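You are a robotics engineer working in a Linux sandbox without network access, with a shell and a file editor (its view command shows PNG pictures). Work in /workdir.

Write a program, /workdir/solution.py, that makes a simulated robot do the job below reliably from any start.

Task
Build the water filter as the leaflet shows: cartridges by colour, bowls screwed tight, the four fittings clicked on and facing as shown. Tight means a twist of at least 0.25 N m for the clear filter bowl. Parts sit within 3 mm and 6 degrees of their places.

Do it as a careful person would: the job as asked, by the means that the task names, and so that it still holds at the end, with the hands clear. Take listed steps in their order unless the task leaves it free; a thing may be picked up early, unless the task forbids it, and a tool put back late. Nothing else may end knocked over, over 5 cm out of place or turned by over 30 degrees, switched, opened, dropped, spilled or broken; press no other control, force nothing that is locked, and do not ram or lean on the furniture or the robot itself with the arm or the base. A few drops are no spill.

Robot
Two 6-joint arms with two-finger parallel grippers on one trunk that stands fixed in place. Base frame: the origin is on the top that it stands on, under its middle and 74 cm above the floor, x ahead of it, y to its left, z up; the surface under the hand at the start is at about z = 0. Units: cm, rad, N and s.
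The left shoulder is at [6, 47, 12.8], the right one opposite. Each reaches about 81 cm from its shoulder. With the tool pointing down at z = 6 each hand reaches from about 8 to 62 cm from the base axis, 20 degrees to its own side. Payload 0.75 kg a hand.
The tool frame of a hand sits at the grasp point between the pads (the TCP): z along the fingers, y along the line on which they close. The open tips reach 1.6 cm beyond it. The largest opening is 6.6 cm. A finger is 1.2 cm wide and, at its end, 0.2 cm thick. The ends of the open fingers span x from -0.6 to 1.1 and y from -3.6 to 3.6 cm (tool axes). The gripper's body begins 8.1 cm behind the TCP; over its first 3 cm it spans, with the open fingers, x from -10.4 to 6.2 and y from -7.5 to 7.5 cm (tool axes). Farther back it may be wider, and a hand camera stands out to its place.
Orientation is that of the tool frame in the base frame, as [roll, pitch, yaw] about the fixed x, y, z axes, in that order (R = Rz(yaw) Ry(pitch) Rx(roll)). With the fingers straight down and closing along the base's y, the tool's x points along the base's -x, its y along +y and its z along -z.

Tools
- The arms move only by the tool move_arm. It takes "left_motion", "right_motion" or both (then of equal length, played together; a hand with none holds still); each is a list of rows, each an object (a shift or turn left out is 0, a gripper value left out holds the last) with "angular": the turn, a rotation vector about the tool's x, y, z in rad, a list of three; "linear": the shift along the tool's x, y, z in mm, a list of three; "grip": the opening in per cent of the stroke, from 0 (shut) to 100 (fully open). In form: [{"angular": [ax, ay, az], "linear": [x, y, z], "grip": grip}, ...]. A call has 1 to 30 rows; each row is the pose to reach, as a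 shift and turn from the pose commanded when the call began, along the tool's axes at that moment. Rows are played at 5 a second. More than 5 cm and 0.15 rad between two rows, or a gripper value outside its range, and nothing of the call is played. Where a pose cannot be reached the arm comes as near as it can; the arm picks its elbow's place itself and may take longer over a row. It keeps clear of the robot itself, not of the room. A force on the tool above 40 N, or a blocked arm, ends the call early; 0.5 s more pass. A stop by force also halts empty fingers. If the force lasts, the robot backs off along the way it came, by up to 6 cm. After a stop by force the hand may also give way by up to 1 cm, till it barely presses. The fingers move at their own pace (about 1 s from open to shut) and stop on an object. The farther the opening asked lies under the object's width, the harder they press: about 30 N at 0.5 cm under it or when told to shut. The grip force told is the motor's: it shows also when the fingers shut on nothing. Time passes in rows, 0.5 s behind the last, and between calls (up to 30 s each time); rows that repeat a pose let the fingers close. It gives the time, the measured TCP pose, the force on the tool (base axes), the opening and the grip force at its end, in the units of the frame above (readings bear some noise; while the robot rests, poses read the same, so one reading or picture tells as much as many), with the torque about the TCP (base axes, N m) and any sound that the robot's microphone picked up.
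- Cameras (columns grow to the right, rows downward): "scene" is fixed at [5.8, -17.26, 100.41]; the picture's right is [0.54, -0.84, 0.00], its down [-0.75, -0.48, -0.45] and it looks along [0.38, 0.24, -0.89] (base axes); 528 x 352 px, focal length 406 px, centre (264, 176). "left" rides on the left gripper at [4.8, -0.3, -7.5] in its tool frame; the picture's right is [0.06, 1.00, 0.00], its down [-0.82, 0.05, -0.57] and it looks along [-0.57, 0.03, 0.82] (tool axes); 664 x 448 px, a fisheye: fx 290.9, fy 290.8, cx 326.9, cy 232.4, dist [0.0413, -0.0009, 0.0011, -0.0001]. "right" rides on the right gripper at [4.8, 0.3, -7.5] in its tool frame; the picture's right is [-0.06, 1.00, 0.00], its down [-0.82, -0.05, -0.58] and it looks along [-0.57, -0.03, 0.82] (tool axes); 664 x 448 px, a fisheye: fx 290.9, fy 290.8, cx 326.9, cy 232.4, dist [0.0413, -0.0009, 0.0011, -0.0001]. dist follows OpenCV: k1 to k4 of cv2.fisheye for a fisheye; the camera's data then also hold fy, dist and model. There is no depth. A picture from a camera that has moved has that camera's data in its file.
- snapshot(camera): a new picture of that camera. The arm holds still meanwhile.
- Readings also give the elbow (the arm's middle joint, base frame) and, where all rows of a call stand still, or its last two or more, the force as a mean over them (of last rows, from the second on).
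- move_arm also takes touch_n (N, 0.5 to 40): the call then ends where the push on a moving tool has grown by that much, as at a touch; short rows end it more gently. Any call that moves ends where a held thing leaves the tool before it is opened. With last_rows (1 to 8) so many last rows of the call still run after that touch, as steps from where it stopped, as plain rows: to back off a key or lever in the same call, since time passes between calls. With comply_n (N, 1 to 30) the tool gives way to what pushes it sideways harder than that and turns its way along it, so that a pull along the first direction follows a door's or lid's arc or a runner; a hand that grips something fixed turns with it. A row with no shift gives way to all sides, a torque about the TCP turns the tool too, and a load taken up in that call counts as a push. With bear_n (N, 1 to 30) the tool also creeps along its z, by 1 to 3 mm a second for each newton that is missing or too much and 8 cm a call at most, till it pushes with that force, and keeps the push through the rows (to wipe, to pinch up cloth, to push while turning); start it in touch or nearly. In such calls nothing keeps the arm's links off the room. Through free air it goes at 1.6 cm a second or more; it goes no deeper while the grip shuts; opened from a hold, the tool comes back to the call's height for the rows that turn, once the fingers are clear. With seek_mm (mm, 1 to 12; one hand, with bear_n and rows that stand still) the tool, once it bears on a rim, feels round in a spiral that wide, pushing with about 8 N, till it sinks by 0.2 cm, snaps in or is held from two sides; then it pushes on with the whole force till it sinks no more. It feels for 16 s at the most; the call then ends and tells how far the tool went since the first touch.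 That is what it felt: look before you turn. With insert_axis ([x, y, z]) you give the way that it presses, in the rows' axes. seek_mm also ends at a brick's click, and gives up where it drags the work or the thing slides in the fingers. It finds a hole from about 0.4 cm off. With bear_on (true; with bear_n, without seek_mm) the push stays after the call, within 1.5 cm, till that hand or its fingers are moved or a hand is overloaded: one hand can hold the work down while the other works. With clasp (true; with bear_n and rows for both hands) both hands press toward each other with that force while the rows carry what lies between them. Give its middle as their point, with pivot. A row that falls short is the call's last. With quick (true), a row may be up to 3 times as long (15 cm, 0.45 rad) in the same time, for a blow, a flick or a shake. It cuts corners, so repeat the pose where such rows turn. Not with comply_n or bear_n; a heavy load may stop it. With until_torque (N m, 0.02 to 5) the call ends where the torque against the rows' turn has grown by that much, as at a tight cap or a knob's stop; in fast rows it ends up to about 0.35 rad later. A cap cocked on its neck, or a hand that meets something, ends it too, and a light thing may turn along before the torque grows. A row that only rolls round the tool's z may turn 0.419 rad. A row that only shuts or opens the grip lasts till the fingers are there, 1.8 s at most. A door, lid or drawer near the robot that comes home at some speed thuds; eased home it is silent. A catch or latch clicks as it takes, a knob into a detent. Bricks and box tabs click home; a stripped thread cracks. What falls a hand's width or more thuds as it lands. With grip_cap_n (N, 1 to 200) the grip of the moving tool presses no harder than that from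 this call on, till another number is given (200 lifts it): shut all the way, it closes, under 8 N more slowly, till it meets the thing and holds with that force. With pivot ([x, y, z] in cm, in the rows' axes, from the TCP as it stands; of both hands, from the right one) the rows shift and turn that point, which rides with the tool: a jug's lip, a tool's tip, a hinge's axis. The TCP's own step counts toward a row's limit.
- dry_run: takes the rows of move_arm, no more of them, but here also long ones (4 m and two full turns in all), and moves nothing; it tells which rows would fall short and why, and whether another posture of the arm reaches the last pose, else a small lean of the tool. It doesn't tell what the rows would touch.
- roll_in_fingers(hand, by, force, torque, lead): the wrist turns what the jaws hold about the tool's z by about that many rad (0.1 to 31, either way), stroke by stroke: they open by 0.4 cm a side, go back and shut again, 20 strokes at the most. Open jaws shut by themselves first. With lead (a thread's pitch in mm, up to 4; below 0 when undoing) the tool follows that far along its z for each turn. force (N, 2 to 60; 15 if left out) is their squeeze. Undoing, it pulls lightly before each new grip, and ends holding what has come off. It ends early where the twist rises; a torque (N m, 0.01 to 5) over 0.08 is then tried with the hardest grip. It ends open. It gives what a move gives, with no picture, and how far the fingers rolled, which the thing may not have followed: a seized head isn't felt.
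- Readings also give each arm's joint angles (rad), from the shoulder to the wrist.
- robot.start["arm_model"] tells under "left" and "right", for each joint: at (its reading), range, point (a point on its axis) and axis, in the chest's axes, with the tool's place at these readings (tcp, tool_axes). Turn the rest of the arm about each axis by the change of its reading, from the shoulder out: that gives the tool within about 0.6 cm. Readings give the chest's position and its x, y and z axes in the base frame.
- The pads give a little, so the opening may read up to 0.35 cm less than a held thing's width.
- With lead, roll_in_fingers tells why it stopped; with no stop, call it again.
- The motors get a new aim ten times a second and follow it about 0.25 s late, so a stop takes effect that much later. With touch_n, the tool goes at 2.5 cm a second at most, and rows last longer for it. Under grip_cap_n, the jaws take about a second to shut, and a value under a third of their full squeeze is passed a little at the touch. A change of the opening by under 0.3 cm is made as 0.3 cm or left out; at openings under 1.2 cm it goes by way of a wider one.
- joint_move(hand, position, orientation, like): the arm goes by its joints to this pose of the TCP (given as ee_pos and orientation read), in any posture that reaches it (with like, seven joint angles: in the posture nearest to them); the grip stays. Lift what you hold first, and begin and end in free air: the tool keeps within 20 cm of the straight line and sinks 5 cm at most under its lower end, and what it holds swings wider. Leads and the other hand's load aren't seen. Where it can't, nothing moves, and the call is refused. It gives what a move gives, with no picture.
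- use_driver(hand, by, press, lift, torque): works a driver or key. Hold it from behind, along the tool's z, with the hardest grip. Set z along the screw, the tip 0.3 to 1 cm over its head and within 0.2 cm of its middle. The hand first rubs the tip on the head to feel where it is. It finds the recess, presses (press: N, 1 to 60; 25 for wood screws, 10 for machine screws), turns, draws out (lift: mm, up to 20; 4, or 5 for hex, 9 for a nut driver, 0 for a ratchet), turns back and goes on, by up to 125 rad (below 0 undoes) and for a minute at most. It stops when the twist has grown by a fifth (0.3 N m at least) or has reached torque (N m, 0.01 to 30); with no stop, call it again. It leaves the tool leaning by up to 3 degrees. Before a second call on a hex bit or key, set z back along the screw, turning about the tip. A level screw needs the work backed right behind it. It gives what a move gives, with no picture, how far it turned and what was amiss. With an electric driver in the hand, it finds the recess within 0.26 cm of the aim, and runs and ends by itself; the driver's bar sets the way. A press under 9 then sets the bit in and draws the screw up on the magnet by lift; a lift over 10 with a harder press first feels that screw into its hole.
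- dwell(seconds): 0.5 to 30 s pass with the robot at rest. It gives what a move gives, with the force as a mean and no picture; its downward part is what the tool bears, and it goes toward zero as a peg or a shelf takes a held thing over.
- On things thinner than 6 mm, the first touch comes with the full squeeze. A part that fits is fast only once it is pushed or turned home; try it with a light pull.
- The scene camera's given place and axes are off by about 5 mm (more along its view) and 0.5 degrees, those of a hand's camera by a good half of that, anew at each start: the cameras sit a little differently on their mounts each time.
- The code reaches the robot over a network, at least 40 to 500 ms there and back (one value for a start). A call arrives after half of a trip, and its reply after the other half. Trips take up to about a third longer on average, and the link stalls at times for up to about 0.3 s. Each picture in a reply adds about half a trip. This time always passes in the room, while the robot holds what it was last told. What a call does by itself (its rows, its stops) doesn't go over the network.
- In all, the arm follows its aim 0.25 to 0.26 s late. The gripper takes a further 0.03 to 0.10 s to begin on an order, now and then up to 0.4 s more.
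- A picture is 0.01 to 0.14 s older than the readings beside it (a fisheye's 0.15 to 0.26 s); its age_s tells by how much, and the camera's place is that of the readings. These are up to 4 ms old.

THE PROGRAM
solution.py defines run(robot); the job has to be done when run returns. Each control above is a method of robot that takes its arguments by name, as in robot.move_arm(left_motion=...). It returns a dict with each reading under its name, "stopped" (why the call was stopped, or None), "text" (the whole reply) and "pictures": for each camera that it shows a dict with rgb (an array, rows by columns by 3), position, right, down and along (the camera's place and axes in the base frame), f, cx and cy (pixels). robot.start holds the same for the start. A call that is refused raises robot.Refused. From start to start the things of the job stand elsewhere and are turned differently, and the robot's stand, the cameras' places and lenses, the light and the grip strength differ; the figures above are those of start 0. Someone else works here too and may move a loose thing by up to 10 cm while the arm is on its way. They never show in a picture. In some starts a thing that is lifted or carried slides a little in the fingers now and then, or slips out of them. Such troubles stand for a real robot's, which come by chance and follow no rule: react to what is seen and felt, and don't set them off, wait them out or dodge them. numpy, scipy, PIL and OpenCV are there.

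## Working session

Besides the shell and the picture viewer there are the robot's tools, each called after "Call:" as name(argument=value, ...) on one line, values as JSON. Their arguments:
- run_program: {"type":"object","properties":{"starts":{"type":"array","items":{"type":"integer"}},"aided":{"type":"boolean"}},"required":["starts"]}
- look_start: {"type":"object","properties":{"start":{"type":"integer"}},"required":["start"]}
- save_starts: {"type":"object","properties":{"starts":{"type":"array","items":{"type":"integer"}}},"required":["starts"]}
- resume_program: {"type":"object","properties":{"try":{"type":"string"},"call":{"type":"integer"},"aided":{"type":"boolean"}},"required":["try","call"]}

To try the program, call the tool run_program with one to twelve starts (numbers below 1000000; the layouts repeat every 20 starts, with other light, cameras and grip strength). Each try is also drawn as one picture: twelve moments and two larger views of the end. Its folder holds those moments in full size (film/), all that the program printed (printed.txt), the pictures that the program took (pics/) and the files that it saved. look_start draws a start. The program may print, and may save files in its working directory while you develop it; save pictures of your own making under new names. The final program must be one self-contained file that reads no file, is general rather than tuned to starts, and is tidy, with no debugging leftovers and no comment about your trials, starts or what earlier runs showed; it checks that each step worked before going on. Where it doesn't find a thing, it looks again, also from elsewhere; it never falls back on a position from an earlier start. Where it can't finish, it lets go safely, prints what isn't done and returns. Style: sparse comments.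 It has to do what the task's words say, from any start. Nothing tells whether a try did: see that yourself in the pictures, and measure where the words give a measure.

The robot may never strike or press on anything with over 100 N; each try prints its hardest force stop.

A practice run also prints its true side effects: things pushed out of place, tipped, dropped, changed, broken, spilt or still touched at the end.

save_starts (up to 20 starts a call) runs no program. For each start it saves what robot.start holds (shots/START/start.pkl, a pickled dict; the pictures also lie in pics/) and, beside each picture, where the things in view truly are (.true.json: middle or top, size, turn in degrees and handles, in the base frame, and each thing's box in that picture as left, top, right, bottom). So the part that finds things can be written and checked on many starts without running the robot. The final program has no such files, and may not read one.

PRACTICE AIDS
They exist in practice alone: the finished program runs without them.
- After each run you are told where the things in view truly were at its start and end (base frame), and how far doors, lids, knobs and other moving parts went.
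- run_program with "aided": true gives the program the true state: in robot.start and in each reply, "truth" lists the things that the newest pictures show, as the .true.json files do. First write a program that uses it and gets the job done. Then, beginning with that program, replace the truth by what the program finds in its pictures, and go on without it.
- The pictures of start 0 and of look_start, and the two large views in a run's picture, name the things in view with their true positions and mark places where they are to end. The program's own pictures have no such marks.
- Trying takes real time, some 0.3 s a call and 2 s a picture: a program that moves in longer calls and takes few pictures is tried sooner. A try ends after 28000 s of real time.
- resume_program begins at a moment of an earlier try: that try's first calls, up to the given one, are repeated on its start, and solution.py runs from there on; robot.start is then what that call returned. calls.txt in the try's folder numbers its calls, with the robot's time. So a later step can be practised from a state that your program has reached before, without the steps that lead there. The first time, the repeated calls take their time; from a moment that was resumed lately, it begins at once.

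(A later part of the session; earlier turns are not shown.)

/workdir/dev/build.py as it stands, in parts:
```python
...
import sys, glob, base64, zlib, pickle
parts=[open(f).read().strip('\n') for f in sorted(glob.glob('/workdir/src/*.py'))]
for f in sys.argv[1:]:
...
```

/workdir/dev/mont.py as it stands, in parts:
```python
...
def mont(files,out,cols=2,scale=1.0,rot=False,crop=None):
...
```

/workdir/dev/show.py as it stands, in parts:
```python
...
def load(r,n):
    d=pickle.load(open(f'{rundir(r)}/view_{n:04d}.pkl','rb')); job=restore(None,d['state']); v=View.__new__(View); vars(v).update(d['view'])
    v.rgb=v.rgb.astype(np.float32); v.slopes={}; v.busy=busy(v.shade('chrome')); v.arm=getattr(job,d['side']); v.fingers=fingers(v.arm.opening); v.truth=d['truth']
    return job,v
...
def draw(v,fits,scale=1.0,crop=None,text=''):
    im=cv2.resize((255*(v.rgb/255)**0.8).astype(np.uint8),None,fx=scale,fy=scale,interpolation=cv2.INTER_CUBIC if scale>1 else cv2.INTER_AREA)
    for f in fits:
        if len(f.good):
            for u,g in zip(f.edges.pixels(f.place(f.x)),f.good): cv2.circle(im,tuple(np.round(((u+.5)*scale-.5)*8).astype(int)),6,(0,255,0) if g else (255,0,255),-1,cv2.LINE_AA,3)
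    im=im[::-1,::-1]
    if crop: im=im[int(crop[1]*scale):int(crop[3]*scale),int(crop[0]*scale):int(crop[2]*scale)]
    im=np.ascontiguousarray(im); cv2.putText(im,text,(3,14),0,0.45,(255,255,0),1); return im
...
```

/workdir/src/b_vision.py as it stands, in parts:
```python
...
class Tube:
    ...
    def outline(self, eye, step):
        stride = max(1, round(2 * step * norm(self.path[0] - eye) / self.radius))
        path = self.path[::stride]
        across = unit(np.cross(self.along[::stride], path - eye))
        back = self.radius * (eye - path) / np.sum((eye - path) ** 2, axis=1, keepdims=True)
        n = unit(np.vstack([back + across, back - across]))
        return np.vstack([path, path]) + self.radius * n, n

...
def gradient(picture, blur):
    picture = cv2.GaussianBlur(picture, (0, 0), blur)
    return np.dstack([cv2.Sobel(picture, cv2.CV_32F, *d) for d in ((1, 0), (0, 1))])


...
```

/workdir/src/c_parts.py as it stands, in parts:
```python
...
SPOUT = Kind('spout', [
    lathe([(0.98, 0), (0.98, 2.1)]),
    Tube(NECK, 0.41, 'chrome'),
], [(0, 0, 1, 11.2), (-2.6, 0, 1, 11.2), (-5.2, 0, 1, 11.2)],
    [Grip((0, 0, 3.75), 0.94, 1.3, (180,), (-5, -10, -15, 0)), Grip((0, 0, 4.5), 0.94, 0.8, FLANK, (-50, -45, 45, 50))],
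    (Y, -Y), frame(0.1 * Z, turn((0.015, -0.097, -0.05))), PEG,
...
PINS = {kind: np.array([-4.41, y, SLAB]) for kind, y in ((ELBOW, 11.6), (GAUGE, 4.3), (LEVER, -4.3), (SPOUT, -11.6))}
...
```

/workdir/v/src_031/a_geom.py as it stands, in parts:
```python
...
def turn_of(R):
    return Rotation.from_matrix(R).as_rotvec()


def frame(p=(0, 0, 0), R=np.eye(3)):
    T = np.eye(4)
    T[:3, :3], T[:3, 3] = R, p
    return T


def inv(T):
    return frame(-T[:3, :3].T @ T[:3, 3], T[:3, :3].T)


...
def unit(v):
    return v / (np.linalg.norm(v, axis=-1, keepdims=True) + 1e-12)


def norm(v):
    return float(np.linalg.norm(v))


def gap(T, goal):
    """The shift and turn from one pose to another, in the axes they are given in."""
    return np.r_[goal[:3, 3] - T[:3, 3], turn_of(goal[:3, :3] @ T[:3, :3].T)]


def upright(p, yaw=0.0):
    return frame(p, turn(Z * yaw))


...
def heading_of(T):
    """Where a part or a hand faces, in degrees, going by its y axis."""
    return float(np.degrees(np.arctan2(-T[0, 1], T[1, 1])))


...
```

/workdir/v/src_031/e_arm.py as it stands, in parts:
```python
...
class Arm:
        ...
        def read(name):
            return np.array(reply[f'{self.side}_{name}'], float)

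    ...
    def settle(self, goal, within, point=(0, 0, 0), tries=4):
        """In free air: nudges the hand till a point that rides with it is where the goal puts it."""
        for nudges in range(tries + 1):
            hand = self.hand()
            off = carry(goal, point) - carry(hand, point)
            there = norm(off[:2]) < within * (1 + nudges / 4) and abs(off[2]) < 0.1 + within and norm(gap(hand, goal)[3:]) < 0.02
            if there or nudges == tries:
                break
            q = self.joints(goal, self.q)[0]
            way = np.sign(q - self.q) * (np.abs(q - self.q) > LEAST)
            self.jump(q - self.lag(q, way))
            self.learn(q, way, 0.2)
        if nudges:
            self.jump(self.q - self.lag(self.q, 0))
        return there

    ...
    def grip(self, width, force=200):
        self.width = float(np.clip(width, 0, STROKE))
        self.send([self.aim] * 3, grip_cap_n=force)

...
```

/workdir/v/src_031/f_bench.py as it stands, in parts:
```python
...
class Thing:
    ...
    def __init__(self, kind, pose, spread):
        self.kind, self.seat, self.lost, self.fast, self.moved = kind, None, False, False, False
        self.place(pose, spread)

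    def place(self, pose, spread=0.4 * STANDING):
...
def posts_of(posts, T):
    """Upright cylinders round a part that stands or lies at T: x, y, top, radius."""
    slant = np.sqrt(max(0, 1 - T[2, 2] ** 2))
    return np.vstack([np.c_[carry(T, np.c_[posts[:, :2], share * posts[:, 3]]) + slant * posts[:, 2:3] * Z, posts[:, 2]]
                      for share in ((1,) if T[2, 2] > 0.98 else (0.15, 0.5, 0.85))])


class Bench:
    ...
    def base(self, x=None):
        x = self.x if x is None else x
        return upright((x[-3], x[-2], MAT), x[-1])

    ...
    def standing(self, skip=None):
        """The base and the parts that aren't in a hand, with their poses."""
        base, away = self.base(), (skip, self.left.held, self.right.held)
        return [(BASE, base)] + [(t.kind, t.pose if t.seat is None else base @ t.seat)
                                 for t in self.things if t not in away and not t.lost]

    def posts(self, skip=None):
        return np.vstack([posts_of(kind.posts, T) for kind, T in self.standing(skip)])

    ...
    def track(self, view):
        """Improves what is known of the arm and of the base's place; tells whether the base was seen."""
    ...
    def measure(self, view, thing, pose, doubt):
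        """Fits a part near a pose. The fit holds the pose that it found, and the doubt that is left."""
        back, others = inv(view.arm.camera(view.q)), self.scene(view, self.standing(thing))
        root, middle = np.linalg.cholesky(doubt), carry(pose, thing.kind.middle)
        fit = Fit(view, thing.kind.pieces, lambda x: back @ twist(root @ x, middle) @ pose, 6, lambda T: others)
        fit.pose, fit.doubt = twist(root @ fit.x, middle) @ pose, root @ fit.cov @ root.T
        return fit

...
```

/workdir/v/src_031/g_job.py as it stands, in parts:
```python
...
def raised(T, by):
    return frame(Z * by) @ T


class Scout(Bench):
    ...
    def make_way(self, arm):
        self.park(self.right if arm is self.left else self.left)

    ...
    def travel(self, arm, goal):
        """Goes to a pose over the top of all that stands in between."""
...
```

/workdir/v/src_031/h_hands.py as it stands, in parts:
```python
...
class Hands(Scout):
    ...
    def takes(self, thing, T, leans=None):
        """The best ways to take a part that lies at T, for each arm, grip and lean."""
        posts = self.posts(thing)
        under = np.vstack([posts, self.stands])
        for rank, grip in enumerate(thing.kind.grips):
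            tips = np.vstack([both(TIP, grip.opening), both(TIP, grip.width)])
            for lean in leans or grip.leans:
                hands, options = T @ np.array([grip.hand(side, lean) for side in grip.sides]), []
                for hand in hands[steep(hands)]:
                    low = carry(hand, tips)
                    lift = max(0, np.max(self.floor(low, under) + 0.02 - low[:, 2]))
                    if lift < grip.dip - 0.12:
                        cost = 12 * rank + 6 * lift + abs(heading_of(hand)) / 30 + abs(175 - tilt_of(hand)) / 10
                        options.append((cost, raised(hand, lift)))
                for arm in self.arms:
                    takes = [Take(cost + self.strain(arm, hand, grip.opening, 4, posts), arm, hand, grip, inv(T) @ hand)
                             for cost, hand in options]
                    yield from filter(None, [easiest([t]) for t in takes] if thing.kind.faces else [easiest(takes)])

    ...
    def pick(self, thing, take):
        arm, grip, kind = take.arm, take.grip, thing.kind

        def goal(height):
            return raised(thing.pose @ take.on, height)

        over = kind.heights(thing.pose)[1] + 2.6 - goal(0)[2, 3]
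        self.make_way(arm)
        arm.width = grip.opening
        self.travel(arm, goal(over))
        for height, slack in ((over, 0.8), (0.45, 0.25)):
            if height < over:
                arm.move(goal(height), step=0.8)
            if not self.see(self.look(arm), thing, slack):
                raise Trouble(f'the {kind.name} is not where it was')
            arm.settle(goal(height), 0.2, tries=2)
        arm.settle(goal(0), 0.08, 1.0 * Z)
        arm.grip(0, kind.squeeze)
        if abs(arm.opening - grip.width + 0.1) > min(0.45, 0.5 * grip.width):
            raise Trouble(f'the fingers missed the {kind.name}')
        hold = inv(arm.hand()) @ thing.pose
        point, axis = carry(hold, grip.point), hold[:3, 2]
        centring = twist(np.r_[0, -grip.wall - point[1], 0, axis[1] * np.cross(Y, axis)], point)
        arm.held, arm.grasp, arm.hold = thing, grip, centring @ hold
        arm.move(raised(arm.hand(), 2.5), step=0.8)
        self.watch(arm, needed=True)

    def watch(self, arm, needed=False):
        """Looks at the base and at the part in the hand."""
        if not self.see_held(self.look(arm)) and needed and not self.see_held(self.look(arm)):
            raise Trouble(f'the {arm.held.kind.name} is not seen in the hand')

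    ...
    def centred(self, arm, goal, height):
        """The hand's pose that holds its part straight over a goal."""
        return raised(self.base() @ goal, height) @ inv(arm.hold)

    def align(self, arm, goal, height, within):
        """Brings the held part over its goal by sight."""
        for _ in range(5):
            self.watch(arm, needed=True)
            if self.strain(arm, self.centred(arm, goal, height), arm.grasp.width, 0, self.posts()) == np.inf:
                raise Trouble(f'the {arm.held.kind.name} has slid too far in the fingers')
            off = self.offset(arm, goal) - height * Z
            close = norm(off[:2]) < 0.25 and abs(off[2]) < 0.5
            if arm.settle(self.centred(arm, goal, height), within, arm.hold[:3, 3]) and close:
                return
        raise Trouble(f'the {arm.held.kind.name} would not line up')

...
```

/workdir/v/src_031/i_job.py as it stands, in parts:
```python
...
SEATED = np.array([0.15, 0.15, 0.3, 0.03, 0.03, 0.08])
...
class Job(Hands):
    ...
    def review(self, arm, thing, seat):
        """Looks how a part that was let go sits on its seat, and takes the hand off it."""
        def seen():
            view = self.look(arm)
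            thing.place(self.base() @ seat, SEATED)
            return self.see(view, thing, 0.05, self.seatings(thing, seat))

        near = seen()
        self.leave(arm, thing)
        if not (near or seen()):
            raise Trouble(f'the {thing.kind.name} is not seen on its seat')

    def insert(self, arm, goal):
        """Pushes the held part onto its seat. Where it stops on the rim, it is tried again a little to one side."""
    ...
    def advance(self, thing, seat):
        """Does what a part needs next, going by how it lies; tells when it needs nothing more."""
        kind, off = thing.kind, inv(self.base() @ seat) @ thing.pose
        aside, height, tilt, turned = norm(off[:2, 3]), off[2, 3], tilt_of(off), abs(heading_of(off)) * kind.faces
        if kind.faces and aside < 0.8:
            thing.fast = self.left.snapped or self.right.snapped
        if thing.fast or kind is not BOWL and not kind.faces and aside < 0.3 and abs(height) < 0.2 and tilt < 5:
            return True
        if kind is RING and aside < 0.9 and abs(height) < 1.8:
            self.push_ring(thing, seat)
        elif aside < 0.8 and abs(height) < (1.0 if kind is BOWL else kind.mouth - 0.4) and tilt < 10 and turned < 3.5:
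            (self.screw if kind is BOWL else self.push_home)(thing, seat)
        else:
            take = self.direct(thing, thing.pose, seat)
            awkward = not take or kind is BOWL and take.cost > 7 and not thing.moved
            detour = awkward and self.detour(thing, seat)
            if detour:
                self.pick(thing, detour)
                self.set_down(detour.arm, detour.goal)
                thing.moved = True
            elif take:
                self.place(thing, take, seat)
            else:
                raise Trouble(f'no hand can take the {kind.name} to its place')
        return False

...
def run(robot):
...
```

View /workdir/v/a.png

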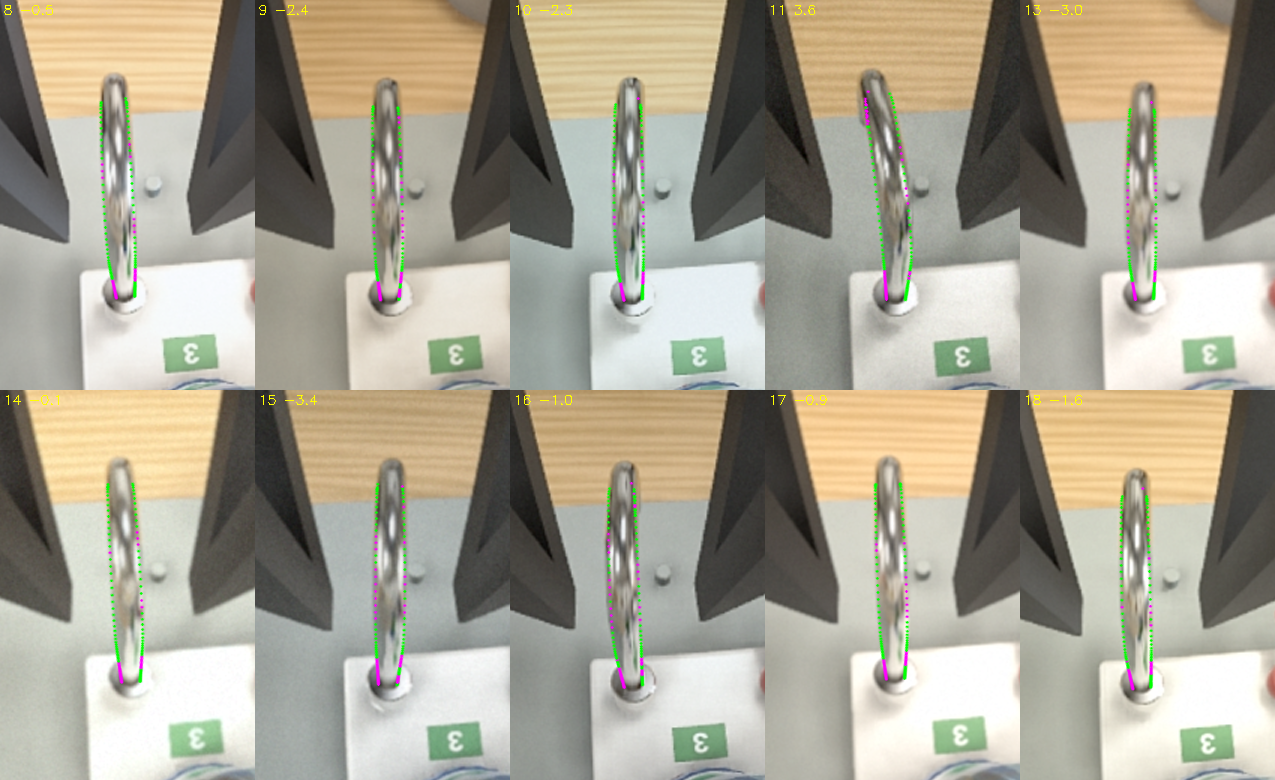

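```bash
cd /workdir; for a in "19 gauge" "13 lever" "10 lever" "13 spout" "15 spout"; do set -- $a; echo "== $a"; awk -v k="$2" '/^=====/{on=($2==k)} on' runs/031_start$1/log.txt | grep 'held\|REVIEW\|PLACE\|press\|release\|snap$\|fit .* '$2 | grep -v 'fit .*\[ *[-0-9. ]*\]xx' | sed -E 's/ +/ /g; s/truth \(.[a-z ]*., /T/' | grep -v '^ fit' | cut -c1-150; done
```

```text
== 19 gauge
666 PLACE gauge[28.15 -2.83 0.93]t0h-1 <1.8 left g9 lean 20 side 0 hand h-1 l20 goal [-4.41 4.3 2.6 ]t0h-0>
 held [28.38 -3. 3.63]t0h-1 hold [ 1.38 -0.01 3.83] lean 19.8 T[28.3, -3.2, 6.3], -91.0, 0)
 held [36.97 2.54 6.07]t0h-0 hold [ 1.37 -0.01 3.84] lean 19.8 T[36.9, 2.3, 8.8], -91.0, 0)
 held [36.94 2.38 5.43]t0h-1 hold [ 1.37 -0.01 3.84] lean 19.7 T[36.9, 2.1, 8.1], -91.0, 0)
 held [37.03 2.42 4.25]t0h-1 hold [ 1.37 -0.01 3.83] lean 19.6 T[37.0, 2.2, 6.9], -91.0, 0)
696 press ([37.03 2.47 7.67]t160h-1 6) -> True
 held [37.02 2.41 3.75]t2h-0 hold [1.51 0.01 3.73] lean 22.1 T[37.1, 2.2, 6.4], -91.0, 2)
698 release (left) -> gauge[37.02 2.41 3.75]t2h-0
700 REVIEW gauge [-0.02 -0.01 0.13] tilt 0.2 yaw -3.4 T[37.0, 2.2, 6.4], -95.0, 0) base [41.4 -1.89 -0.56] [('water filter base', [41.4, -2.2, 3.3], -
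 # 706 [9.3s 1305] move_arm 13 [36.78, 1.72, 11.26] F [-6.2, 10.0, -5.0] T [-0.18, -0.14, -0.07] o 0.0 23.4 heard: snap
706 press ([37.25 2.45 10.82]t160h-1 14) -> True
710 REVIEW gauge [ 0.04 0.01 -0.05] tilt 0.2 yaw -3.7 T[37.0, 2.2, 6.3], -95.0, 0) base [41.4 -1.89 -0.56] [('water filter base', [41.4, -2.2, 3.3], -
== 13 lever
725 PLACE lever[19.92 -9.01 0.99]t0h-1 <0.1 right g5 lean 5 side -0 hand h-1 l5 goal [-4.41 -4.3 2.6 ]t0h-0>
 held [20.04 -8.9 3.49]t1h-0 hold [ 0.4 -0.02 2.08] lean 4.1 T[18.8, -8.4, 5.1], -89.0, 0)
 held [27.21 -3.93 6.24]t1h-1 hold [ 0.43 -0.04 2.05] lean 4.6 T[26.0, -3.3, 7.8], -90.0, 1)
 held [27.28 -3.92 5.38]t1h-1 hold [ 0.38 -0.03 2.05] lean 3.8 T[26.0, -3.3, 7.0], -90.0, 1)
 held [27.28 -3.91 4.28]t0h-1 hold [ 0.38 -0.04 2.07] lean 3.8 T[26.0, -3.3, 5.9], -90.0, 1)
747 press ([27.48 -3.85 5.69]t176h-1 6) -> True
 held [27.29 -3.86 3.67]t0h-1 hold [ 0.39 -0.04 2.06] lean 3.8 T[26.0, -3.3, 5.3], -90.0, 1)
749 release (right) -> lever[27.29 -3.86 3.67]t0h-1
751 REVIEW lever [ 0.11 -0.04 0.06] tilt 1.3 yaw -4.0 T[26.0, -3.2, 5.2], -94.0, 0) base [31.7 0.37 -0.83] [('water filter base', [31.6, 1.0, 3.3], -9
751 PLACE lever[27.34 -3.9 3.66]t1h-5 <0.7 right g5 lean 5 side 0 hand h-1 l5 goal [-4.41 -4.3 2.6 ]t0h-0>
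 held [27.27 -3.86 6.21]t1h-3 hold [ 0.56 -0.05 2.13] lean 6.4 T[26.0, -3.2, 7.8], -91.0, 0)
 held [27.15 -3.92 6.15]t1h-1 hold [ 0.58 -0.07 2.11] lean 6.7 T[25.9, -3.3, 7.7], -90.0, 0)
 held [27.34 -3.87 5.35]t1h-0 hold [ 0.54 -0.08 2.11] lean 6.1 T[26.1, -3.3, 6.9], -90.0, 1)
 held [27.27 -3.92 4.26]t1h-1 hold [ 0.5 -0.06 2.12] lean 5.3 T[26.0, -3.3, 5.8], -90.0, 1)
771 press ([27.55 -3.88 5.76]t175h-4 6) -> True
 held [27.34 -3.84 3.68]t1h-1 hold [ 0.48 -0.03 2.13] lean 4.8 T[26.0, -3.3, 5.3], -90.0, 2)
773 release (right) -> lever[27.34 -3.84 3.68]t1h-1
775 REVIEW lever [ 0.13 -0.01 0.07] tilt 1.5 yaw -0.8 T[26.0, -3.3, 5.2], -91.0, 0) base [31.7 0.37 -0.84] [('water filter base', [31.6, 1.0, 3.3], -9
 # 781 [10.0s 1446] move_arm 13 [27.3, -3.22, 8.58] F [-1.4, -2.3, -2.2] T [-0.03, 0.12, 0.07] o 0.0 21.1 heard: snap
781 press ([28.04 -3.87 8.22]t180h-1 14) -> True
785 REVIEW lever [ 0.04 -0. -0.03] tilt 0.6 yaw -0.6 T[26.0, -3.3, 5.1], -91.0, 0) base [31.7 0.36 -0.84] [('water filter base', [31.6, 1.0, 3.3], -90
== 10 lever
711 PLACE lever[27.71 -7.76 0.99]t0h-2 <0.6 right g5 lean 5 side -0 hand h-1 l5 goal [-4.41 -4.3 2.6 ]t0h-0>
 held [27.89 -7.61 3.33]t1h-0 hold [ 0.36 -0.01 2.17] lean 4.2 T[26.4, -7.8, 4.9], -91.0, 0)
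 held [35.22 -2.56 6.09]t1h-1 hold [ 0.41 -0.04 2.18] lean 4.7 T[33.9, -2.7, 7.6], -91.0, 1)
 held [35.33 -2.59 5.39]t1h-1 hold [ 0.4 -0.06 2.18] lean 4.4 T[33.9, -2.8, 6.9], -91.0, 0)
 held [35.23 -2.58 4.23]t0h-1 hold [ 0.37 -0.06 2.19] lean 4.0 T[33.8, -2.8, 5.8], -91.0, 1)
734 press ([35.48 -2.53 5.81]t176h-1 6) -> True
 held [35.28 -2.54 3.74]t0h-1 hold [ 0.38 -0.04 2.17] lean 4.1 T[33.9, -2.7, 5.3], -91.0, 1)
736 release (right) -> lever[35.28 -2.54 3.74]t0h-1
738 REVIEW lever [ 0.05 -0. 0.14] tilt 1.0 yaw 0.2 T[33.9, -2.8, 5.2], -91.0, 0) base [39.73 1.7 -0.77] [('water filter base', [39.6, 1.4, 3.3], -91.0
744 press ([35.63 -2.55 8.4 ]t165h-1 14) -> True
745 press ([35.63 -2.55 8.4 ]t165h-1 22) -> True
 # 746 [14.3s 1498] move_arm 13 [35.56, -3.14, 8.46] F [-1.8, -4.0, -1.5] T [0.21, 0.02, 0.02] o 0.0 25.4 heard: snap
746 press ([35.63 -2.55 8.4 ]t165h-1 30) -> True
750 REVIEW lever [ 0.03 -0.01 -0.01] tilt 0.4 yaw -2.9 T[33.9, -2.7, 5.1], -94.0, 0) base [39.72 1.7 -0.77] [('water filter base', [39.6, 1.4, 3.3], -
== 13 spout
785 PLACE spout[ 22.56 -20.95 1.15]t6h-3 <9.9 right g12 lean 5 side 180 hand h179 l5 goal [ -4.41 -11.6 2.6 ]t0h-0>
 held [ 22.43 -21.14 3.68]t6h-5 hold [-0.05 -0.01 4.08] lean 5.0 truth None
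 held [ 27.08 -10.99 6.06]t0h-1 hold [ 0.02 -0.03 4.08] lean 5.0 truth None
 held [ 27.03 -11.07 5.33]t0h-1 hold [ 0.02 -0.04 4.08] lean 5.0 truth None
 held [ 27.1 -11.13 4.28]t0h-1 hold [ 0.01 -0.05 4.07] lean 5.0 truth None
811 press ([ 26.77 -11.22 7.66]t175h179 3) -> True
 held [ 27.14 -11.09 3.77]t0h-1 hold [ 0.01 -0.04 4.07] lean 5.0 truth None
813 release (right) -> spout[ 27.14 -11.09 3.77]t0h-1
815 REVIEW spout [-0.24 -0.02 0.24] tilt 0.5 yaw -0.1 truth None base [31.72 0.36 -0.81] [('water filter base', [31.6, 1.0, 3.3], -90.0, 0)]
 # 821 [10.6s 1517] move_arm 13 [26.18, -10.36, 7.76] F [-2.0, -5.5, -3.3] T [0.32, -0.11, 0.03] o 1.18 0.0 heard: snap
821 press ([ 26.56 -11.17 7.37]t175h179 14) -> True
825 REVIEW spout [0.1 0.02 0.2 ] tilt 0.6 yaw -5.2 truth None base [31.71 0.36 -0.81] [('water filter base', [31.6, 1.0, 3.3], -90.0, 0)]
== 15 spout
745 PLACE spout[ 27.9 -25.25 1.08]t6h1 <10.0 right g12 lean 5 side 180 hand h-177 l5 goal [ -4.41 -11.6 2.6 ]t0h-0>
 held [ 27.1 -25.31 3.65]t6h-1 hold [-0.12 -0. 4.07] lean 5.2 truth None
 held [ 31.1 -15.36 6.07]t0h3 hold [-0.04 -0. 4.07] lean 5.2 truth None
 held [ 31.02 -15.4 5.3 ]t0h3 hold [-0.04 -0.01 4.06] lean 5.2 truth None
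 held [ 31.07 -15.33 4.18]t0h3 hold [-0.06 -0.03 4.06] lean 5.2 truth None
769 press ([ 30.73 -15.38 7.65]t175h-177 3) -> True
 held [ 31.18 -15.26 3.86]t1h3 hold [-0.06 -0.02 4.06] lean 5.2 truth None
771 release (right) -> spout[ 31.18 -15.26 3.86]t1h3
773 REVIEW spout [-0.21 -0. 0.27] tilt 0.7 yaw -2.6 truth None base [34.84 -3.52 3.02] [('water filter base', [35.2, -3.8, 3.3], -87.0, 0)]
 # 781 [13.3s 1395] move_arm 13 [30.88, -15.57, 7.34] F [-3.6, -2.7, -1.6] T [0.22, -0.21, 0.04] o 1.17 0.3 heard: snap
781 press ([ 30.47 -15.37 7.37]t175h-177 14) -> True
785 REVIEW spout [ 0.22 -0.01 0.51] tilt 1.0 yaw -0.3 truth None base [34.84 -3.52 3.03] [('water filter base', [35.2, -3.8, 3.3], -87.0, 0)]
```

```bash
cd /workdir; cat > /tmp/g.py <<'E'
import sys; sys.path.insert(0,'/workdir/dev')
from show import *
ims=[]
for s,n in ((11,984),(15,775),(16,836)):
    job,v=load(f'031_start{s}',n); job.track(v); t=next(t for t in job.things if t.kind is SPOUT); S=job.base()@frame(PINS[SPOUT])
    for yaw in (0,8) if s==11 else (0,):
        f=job.measure(v,t,S@upright((0,0,0),np.radians(yaw)),np.diag(SEATED**2)); off=inv(S)@f.pose
        print(s,f.share,off[:3,3],np.degrees(turn_of(off[:3,:3])))
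        ims.append(draw(v,[f],3.6,(280,150,390,350),f'{s} {heading_of(off):.1f}'))
mont(ims,'/workdir/v/a.png',cols=5)
E
python3 /tmp/g.py
```

```text
11 0.6343283582089553 [-0.04 -0.01  0.01] [-0.51 -0.02  4.17]
11 0.6194029850746269 [ 0.01 -0.03  0.31] [-0.75 -0.83  5.1 ]
15 0.5298507462686567 [-0.06 -0.34  0.2 ] [-0.99 -0.15 -4.05]
16 0.6194029850746269 [-0.01  0.03  0.03] [ 1.24  0.01 -1.15]
```

View /workdir/v/a.png

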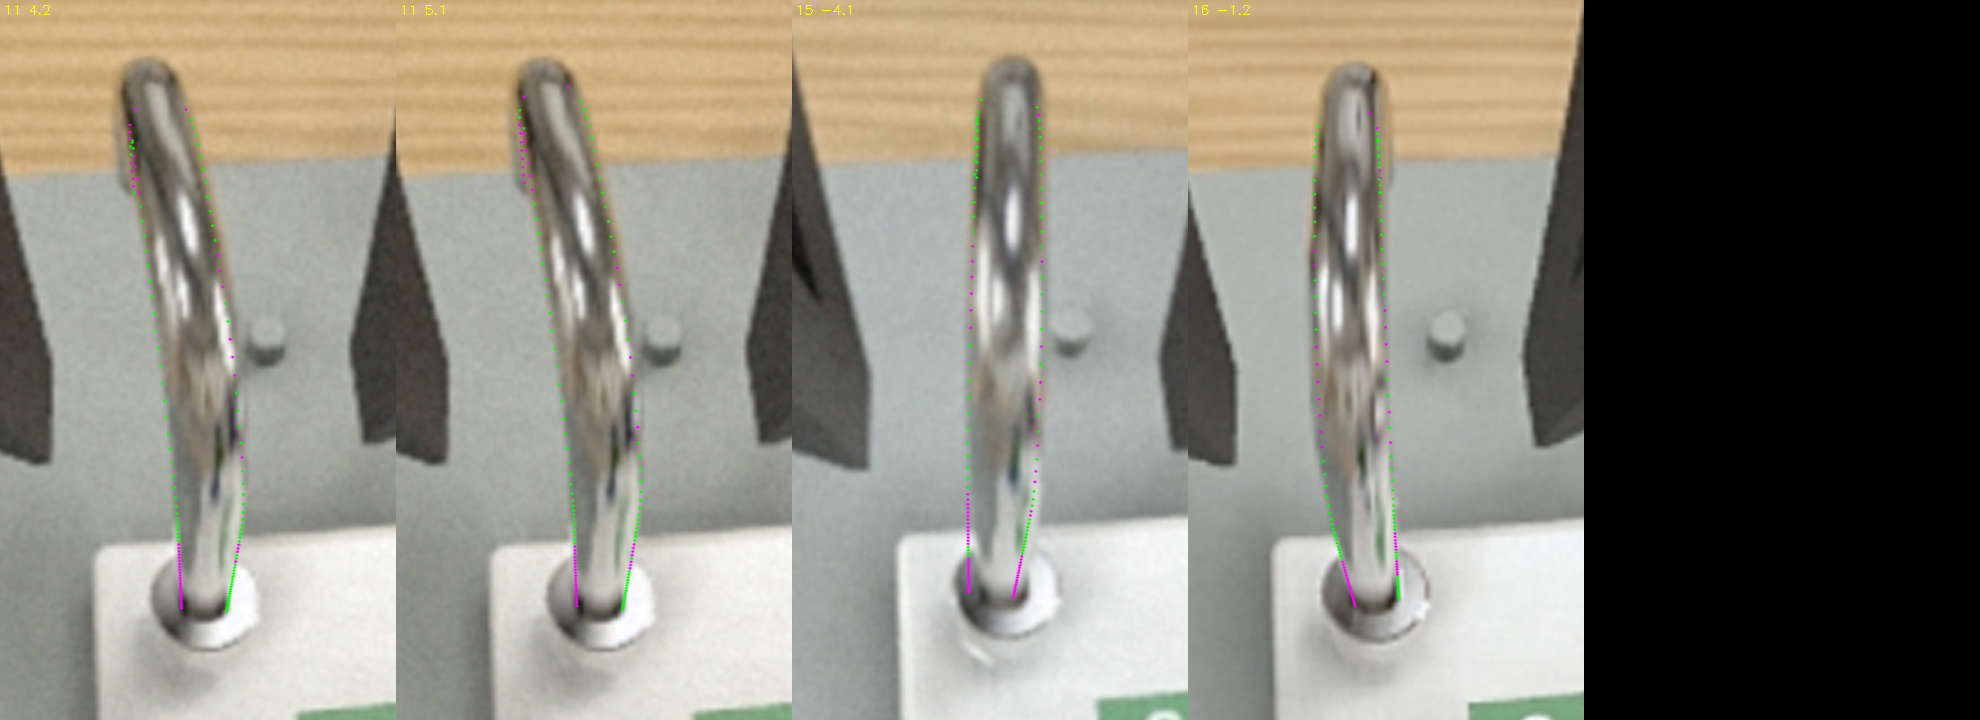

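```bash
cd /workdir; python3 - <<'E'
def sub(f,a,b):
    p='/workdir/src/'+f; s=open(p).read(); assert s.count(a)==1,(f,a,s.count(a)); open(p,'w').write(s.replace(a,b))
sub('b_vision.py','''        stride = max(1, round(2 * step * norm(self.path[0] - eye) / self.radius))
        path = self.path[::stride]
        across = unit(np.cross(self.along[::stride], path - eye))
''','''        run = np.cumsum(np.linalg.norm(np.gradient(unit(self.path - eye), axis=0), axis=1))
        i = np.unique(np.searchsorted(run, np.arange(0, run[-1], step)))
        path = self.path[i]
        across = unit(np.cross(self.along[i], path - eye))
''')
sub('e_arm.py',"there = norm(off[:2]) < within * (1 + nudges / 4) and abs(off[2]) < 0.1 + within and norm(gap(hand, goal)[3:]) < 0.02",
 "close = norm(off[:2]) < within * (1 + nudges / 4) and abs(off[2]) < 0.1 + within + 0.04 * nudges\n            there = close and norm(gap(hand, goal)[3:]) < 0.02")
sub('h_hands.py',"        for _ in range(5):\n            self.watch(arm, needed=True)","        for patience in (1, 1, 1.5, 2, 2.5, 3):\n            self.watch(arm, needed=True)")
sub('h_hands.py',"if arm.settle(self.centred(arm, goal, height), within, arm.hold[:3, 3]) and close:","if arm.settle(self.centred(arm, goal, height), patience * within, arm.hold[:3, 3]) and close:")
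sub('f_bench.py',"""        return np.vstack([posts_of(kind.posts, T) for kind, T in self.standing(skip)])""",
"""        pedestals = [(*arm.chain.shoulder[:2], 20, 11.2) for arm in self.arms]
        return np.vstack([posts_of(kind.posts, T) for kind, T in self.standing(skip)] + pedestals)""")
sub('f_bench.py',"""        self.kind, self.seat, self.lost, self.fast, self.moved = kind, None, False, False, False
""","""        self.kind, self.seat, self.lost, self.fast, self.moved = kind, None, False, False, False
        self.tries = []  # the poses from which a hand has gone for it
""")
sub('h_hands.py',"""                        options.append((cost, raised(hand, lift)))
""","""                        cost += 7 * sum(norm(gap(hand, tried) * [1, 1, 1, 6, 6, 6]) < 1.5 for tried in thing.tries)
                        options.append((cost, raised(hand, lift)))
""")
sub('h_hands.py',"""        self.make_way(arm)
        arm.width = grip.opening
        self.travel(arm, goal(over))""","""        thing.tries.append(goal(0))
        self.make_way(arm)
        arm.width = grip.opening
        self.travel(arm, goal(over))""")
sub('i_job.py',"near = seen()\n","near = thing.kind is not SPOUT and seen()\n")
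sub('i_job.py',"turned < 3.5:","turned < 2.7:")
E
grep -n 'REFOUND\|DROPPED\|!!\|detour\|SKIP' runs/030_start6/log.txt runs/030_start7/log.txt | cut -c1-250 | head -20
```

```text
runs/030_start6/log.txt:266:DROPPED gauge [27.44 -0.83  7.62]t1h-1
runs/030_start6/log.txt:267:!! 58 advance: Trouble test drop of gauge
runs/030_start6/log.txt:299:64 REFOUND True gauge[28.73  0.49  2.19]t91h-18 [31.3  -0.34  2.16] truth ('filter gauge', [30.7, -0.6, 2.0], -108.0, 94)
runs/030_start6/log.txt:300:64 detour (gauge[28.73  0.49  2.19]t91h-18 [-4.41  4.3   2.6 ]t0h-0) -> None
runs/030_start6/log.txt:301:!! 64 advance: Trouble no hand can take the gauge to its place
runs/030_start6/log.txt:316:69 REFOUND True gauge[28.73  0.49  2.24]t91h-18 [31.29 -0.34  2.2 ] truth ('filter gauge', [30.7, -0.6, 2.0], -108.0, 94)
runs/030_start6/log.txt:317:69 detour (gauge[28.73  0.49  2.24]t91h-18 [-4.41  4.3   2.6 ]t0h-0) -> None
runs/030_start6/log.txt:318:!! 69 advance: Trouble no hand can take the gauge to its place
runs/030_start6/log.txt:332:73 REFOUND True gauge[28.74  0.5   2.27]t91h-18 [31.31 -0.33  2.24] truth ('filter gauge', [30.7, -0.6, 2.0], -108.0, 94)
runs/030_start6/log.txt:333:73 detour (gauge[28.74  0.5   2.27]t91h-18 [-4.41  4.3   2.6 ]t0h-0) -> None
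runs/030_start6/log.txt:334:!! 73 advance: Trouble no hand can take the gauge to its place
runs/030_start6/log.txt:348:77 REFOUND True gauge[28.72  0.5   2.31]t91h-18 [31.29 -0.32  2.27] truth ('filter gauge', [30.7, -0.6, 2.0], -108.0, 94)
runs/030_start6/log.txt:349:77 detour (gauge[28.72  0.5   2.31]t91h-18 [-4.41  4.3   2.6 ]t0h-0) -> None
runs/030_start6/log.txt:350:!! 77 advance: Trouble no hand can take the gauge to its place
runs/030_start6/log.txt:364:81 REFOUND True gauge[28.73  0.5   2.31]t91h-18 [31.3  -0.32  2.27] truth ('filter gauge', [30.7, -0.6, 2.0], -108.0, 94)
runs/030_start6/log.txt:365:81 detour (gauge[28.73  0.5   2.31]t91h-18 [-4.41  4.3   2.6 ]t0h-0) -> None
runs/030_start6/log.txt:366:!! 81 advance: Trouble no hand can take the gauge to its place
runs/030_start6/log.txt:380:85 REFOUND True gauge[28.73  0.49  2.28]t91h-18 [31.29 -0.32  2.25] truth ('filter gauge', [30.7, -0.6, 2.0], -108.0, 94)
runs/030_start6/log.txt:381:85 detour (gauge[28.73  0.49  2.28]t91h-18 [-4.41  4.3   2.6 ]t0h-0) -> None
runs/030_start6/log.txt:382:!! 85 advance: Trouble no hand can take the gauge to its place
```

```bash
cd /workdir; ls; ls src dev; wc -l src/*
```

```text
dev
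pics
runs
shots
solution.py
src
start0
v
dev:
build.py
campose.py
ck.py
data.py
final.py
full.py
harness.py
kin0.py
lg.sh
lib0.py
mont.py
plans.py
plot.py
regress.py
shape.py
show.py
vis.py
which.py
x1.py
x2.py
x_drop.py
x_hyst.py
x_prep.py
x_some.py
xl.py

src:
a_geom.py
b_vision.py
c_parts.py
d_chain.py
e_arm.py
f_bench.py
g_job.py
h_hands.py
i_job.py
   69 src/a_geom.py
  341 src/b_vision.py
  152 src/c_parts.py
   48 src/d_chain.py
  219 src/e_arm.py
  185 src/f_bench.py
  137 src/g_job.py
  167 src/h_hands.py
  240 src/i_job.py
 1558 total
```

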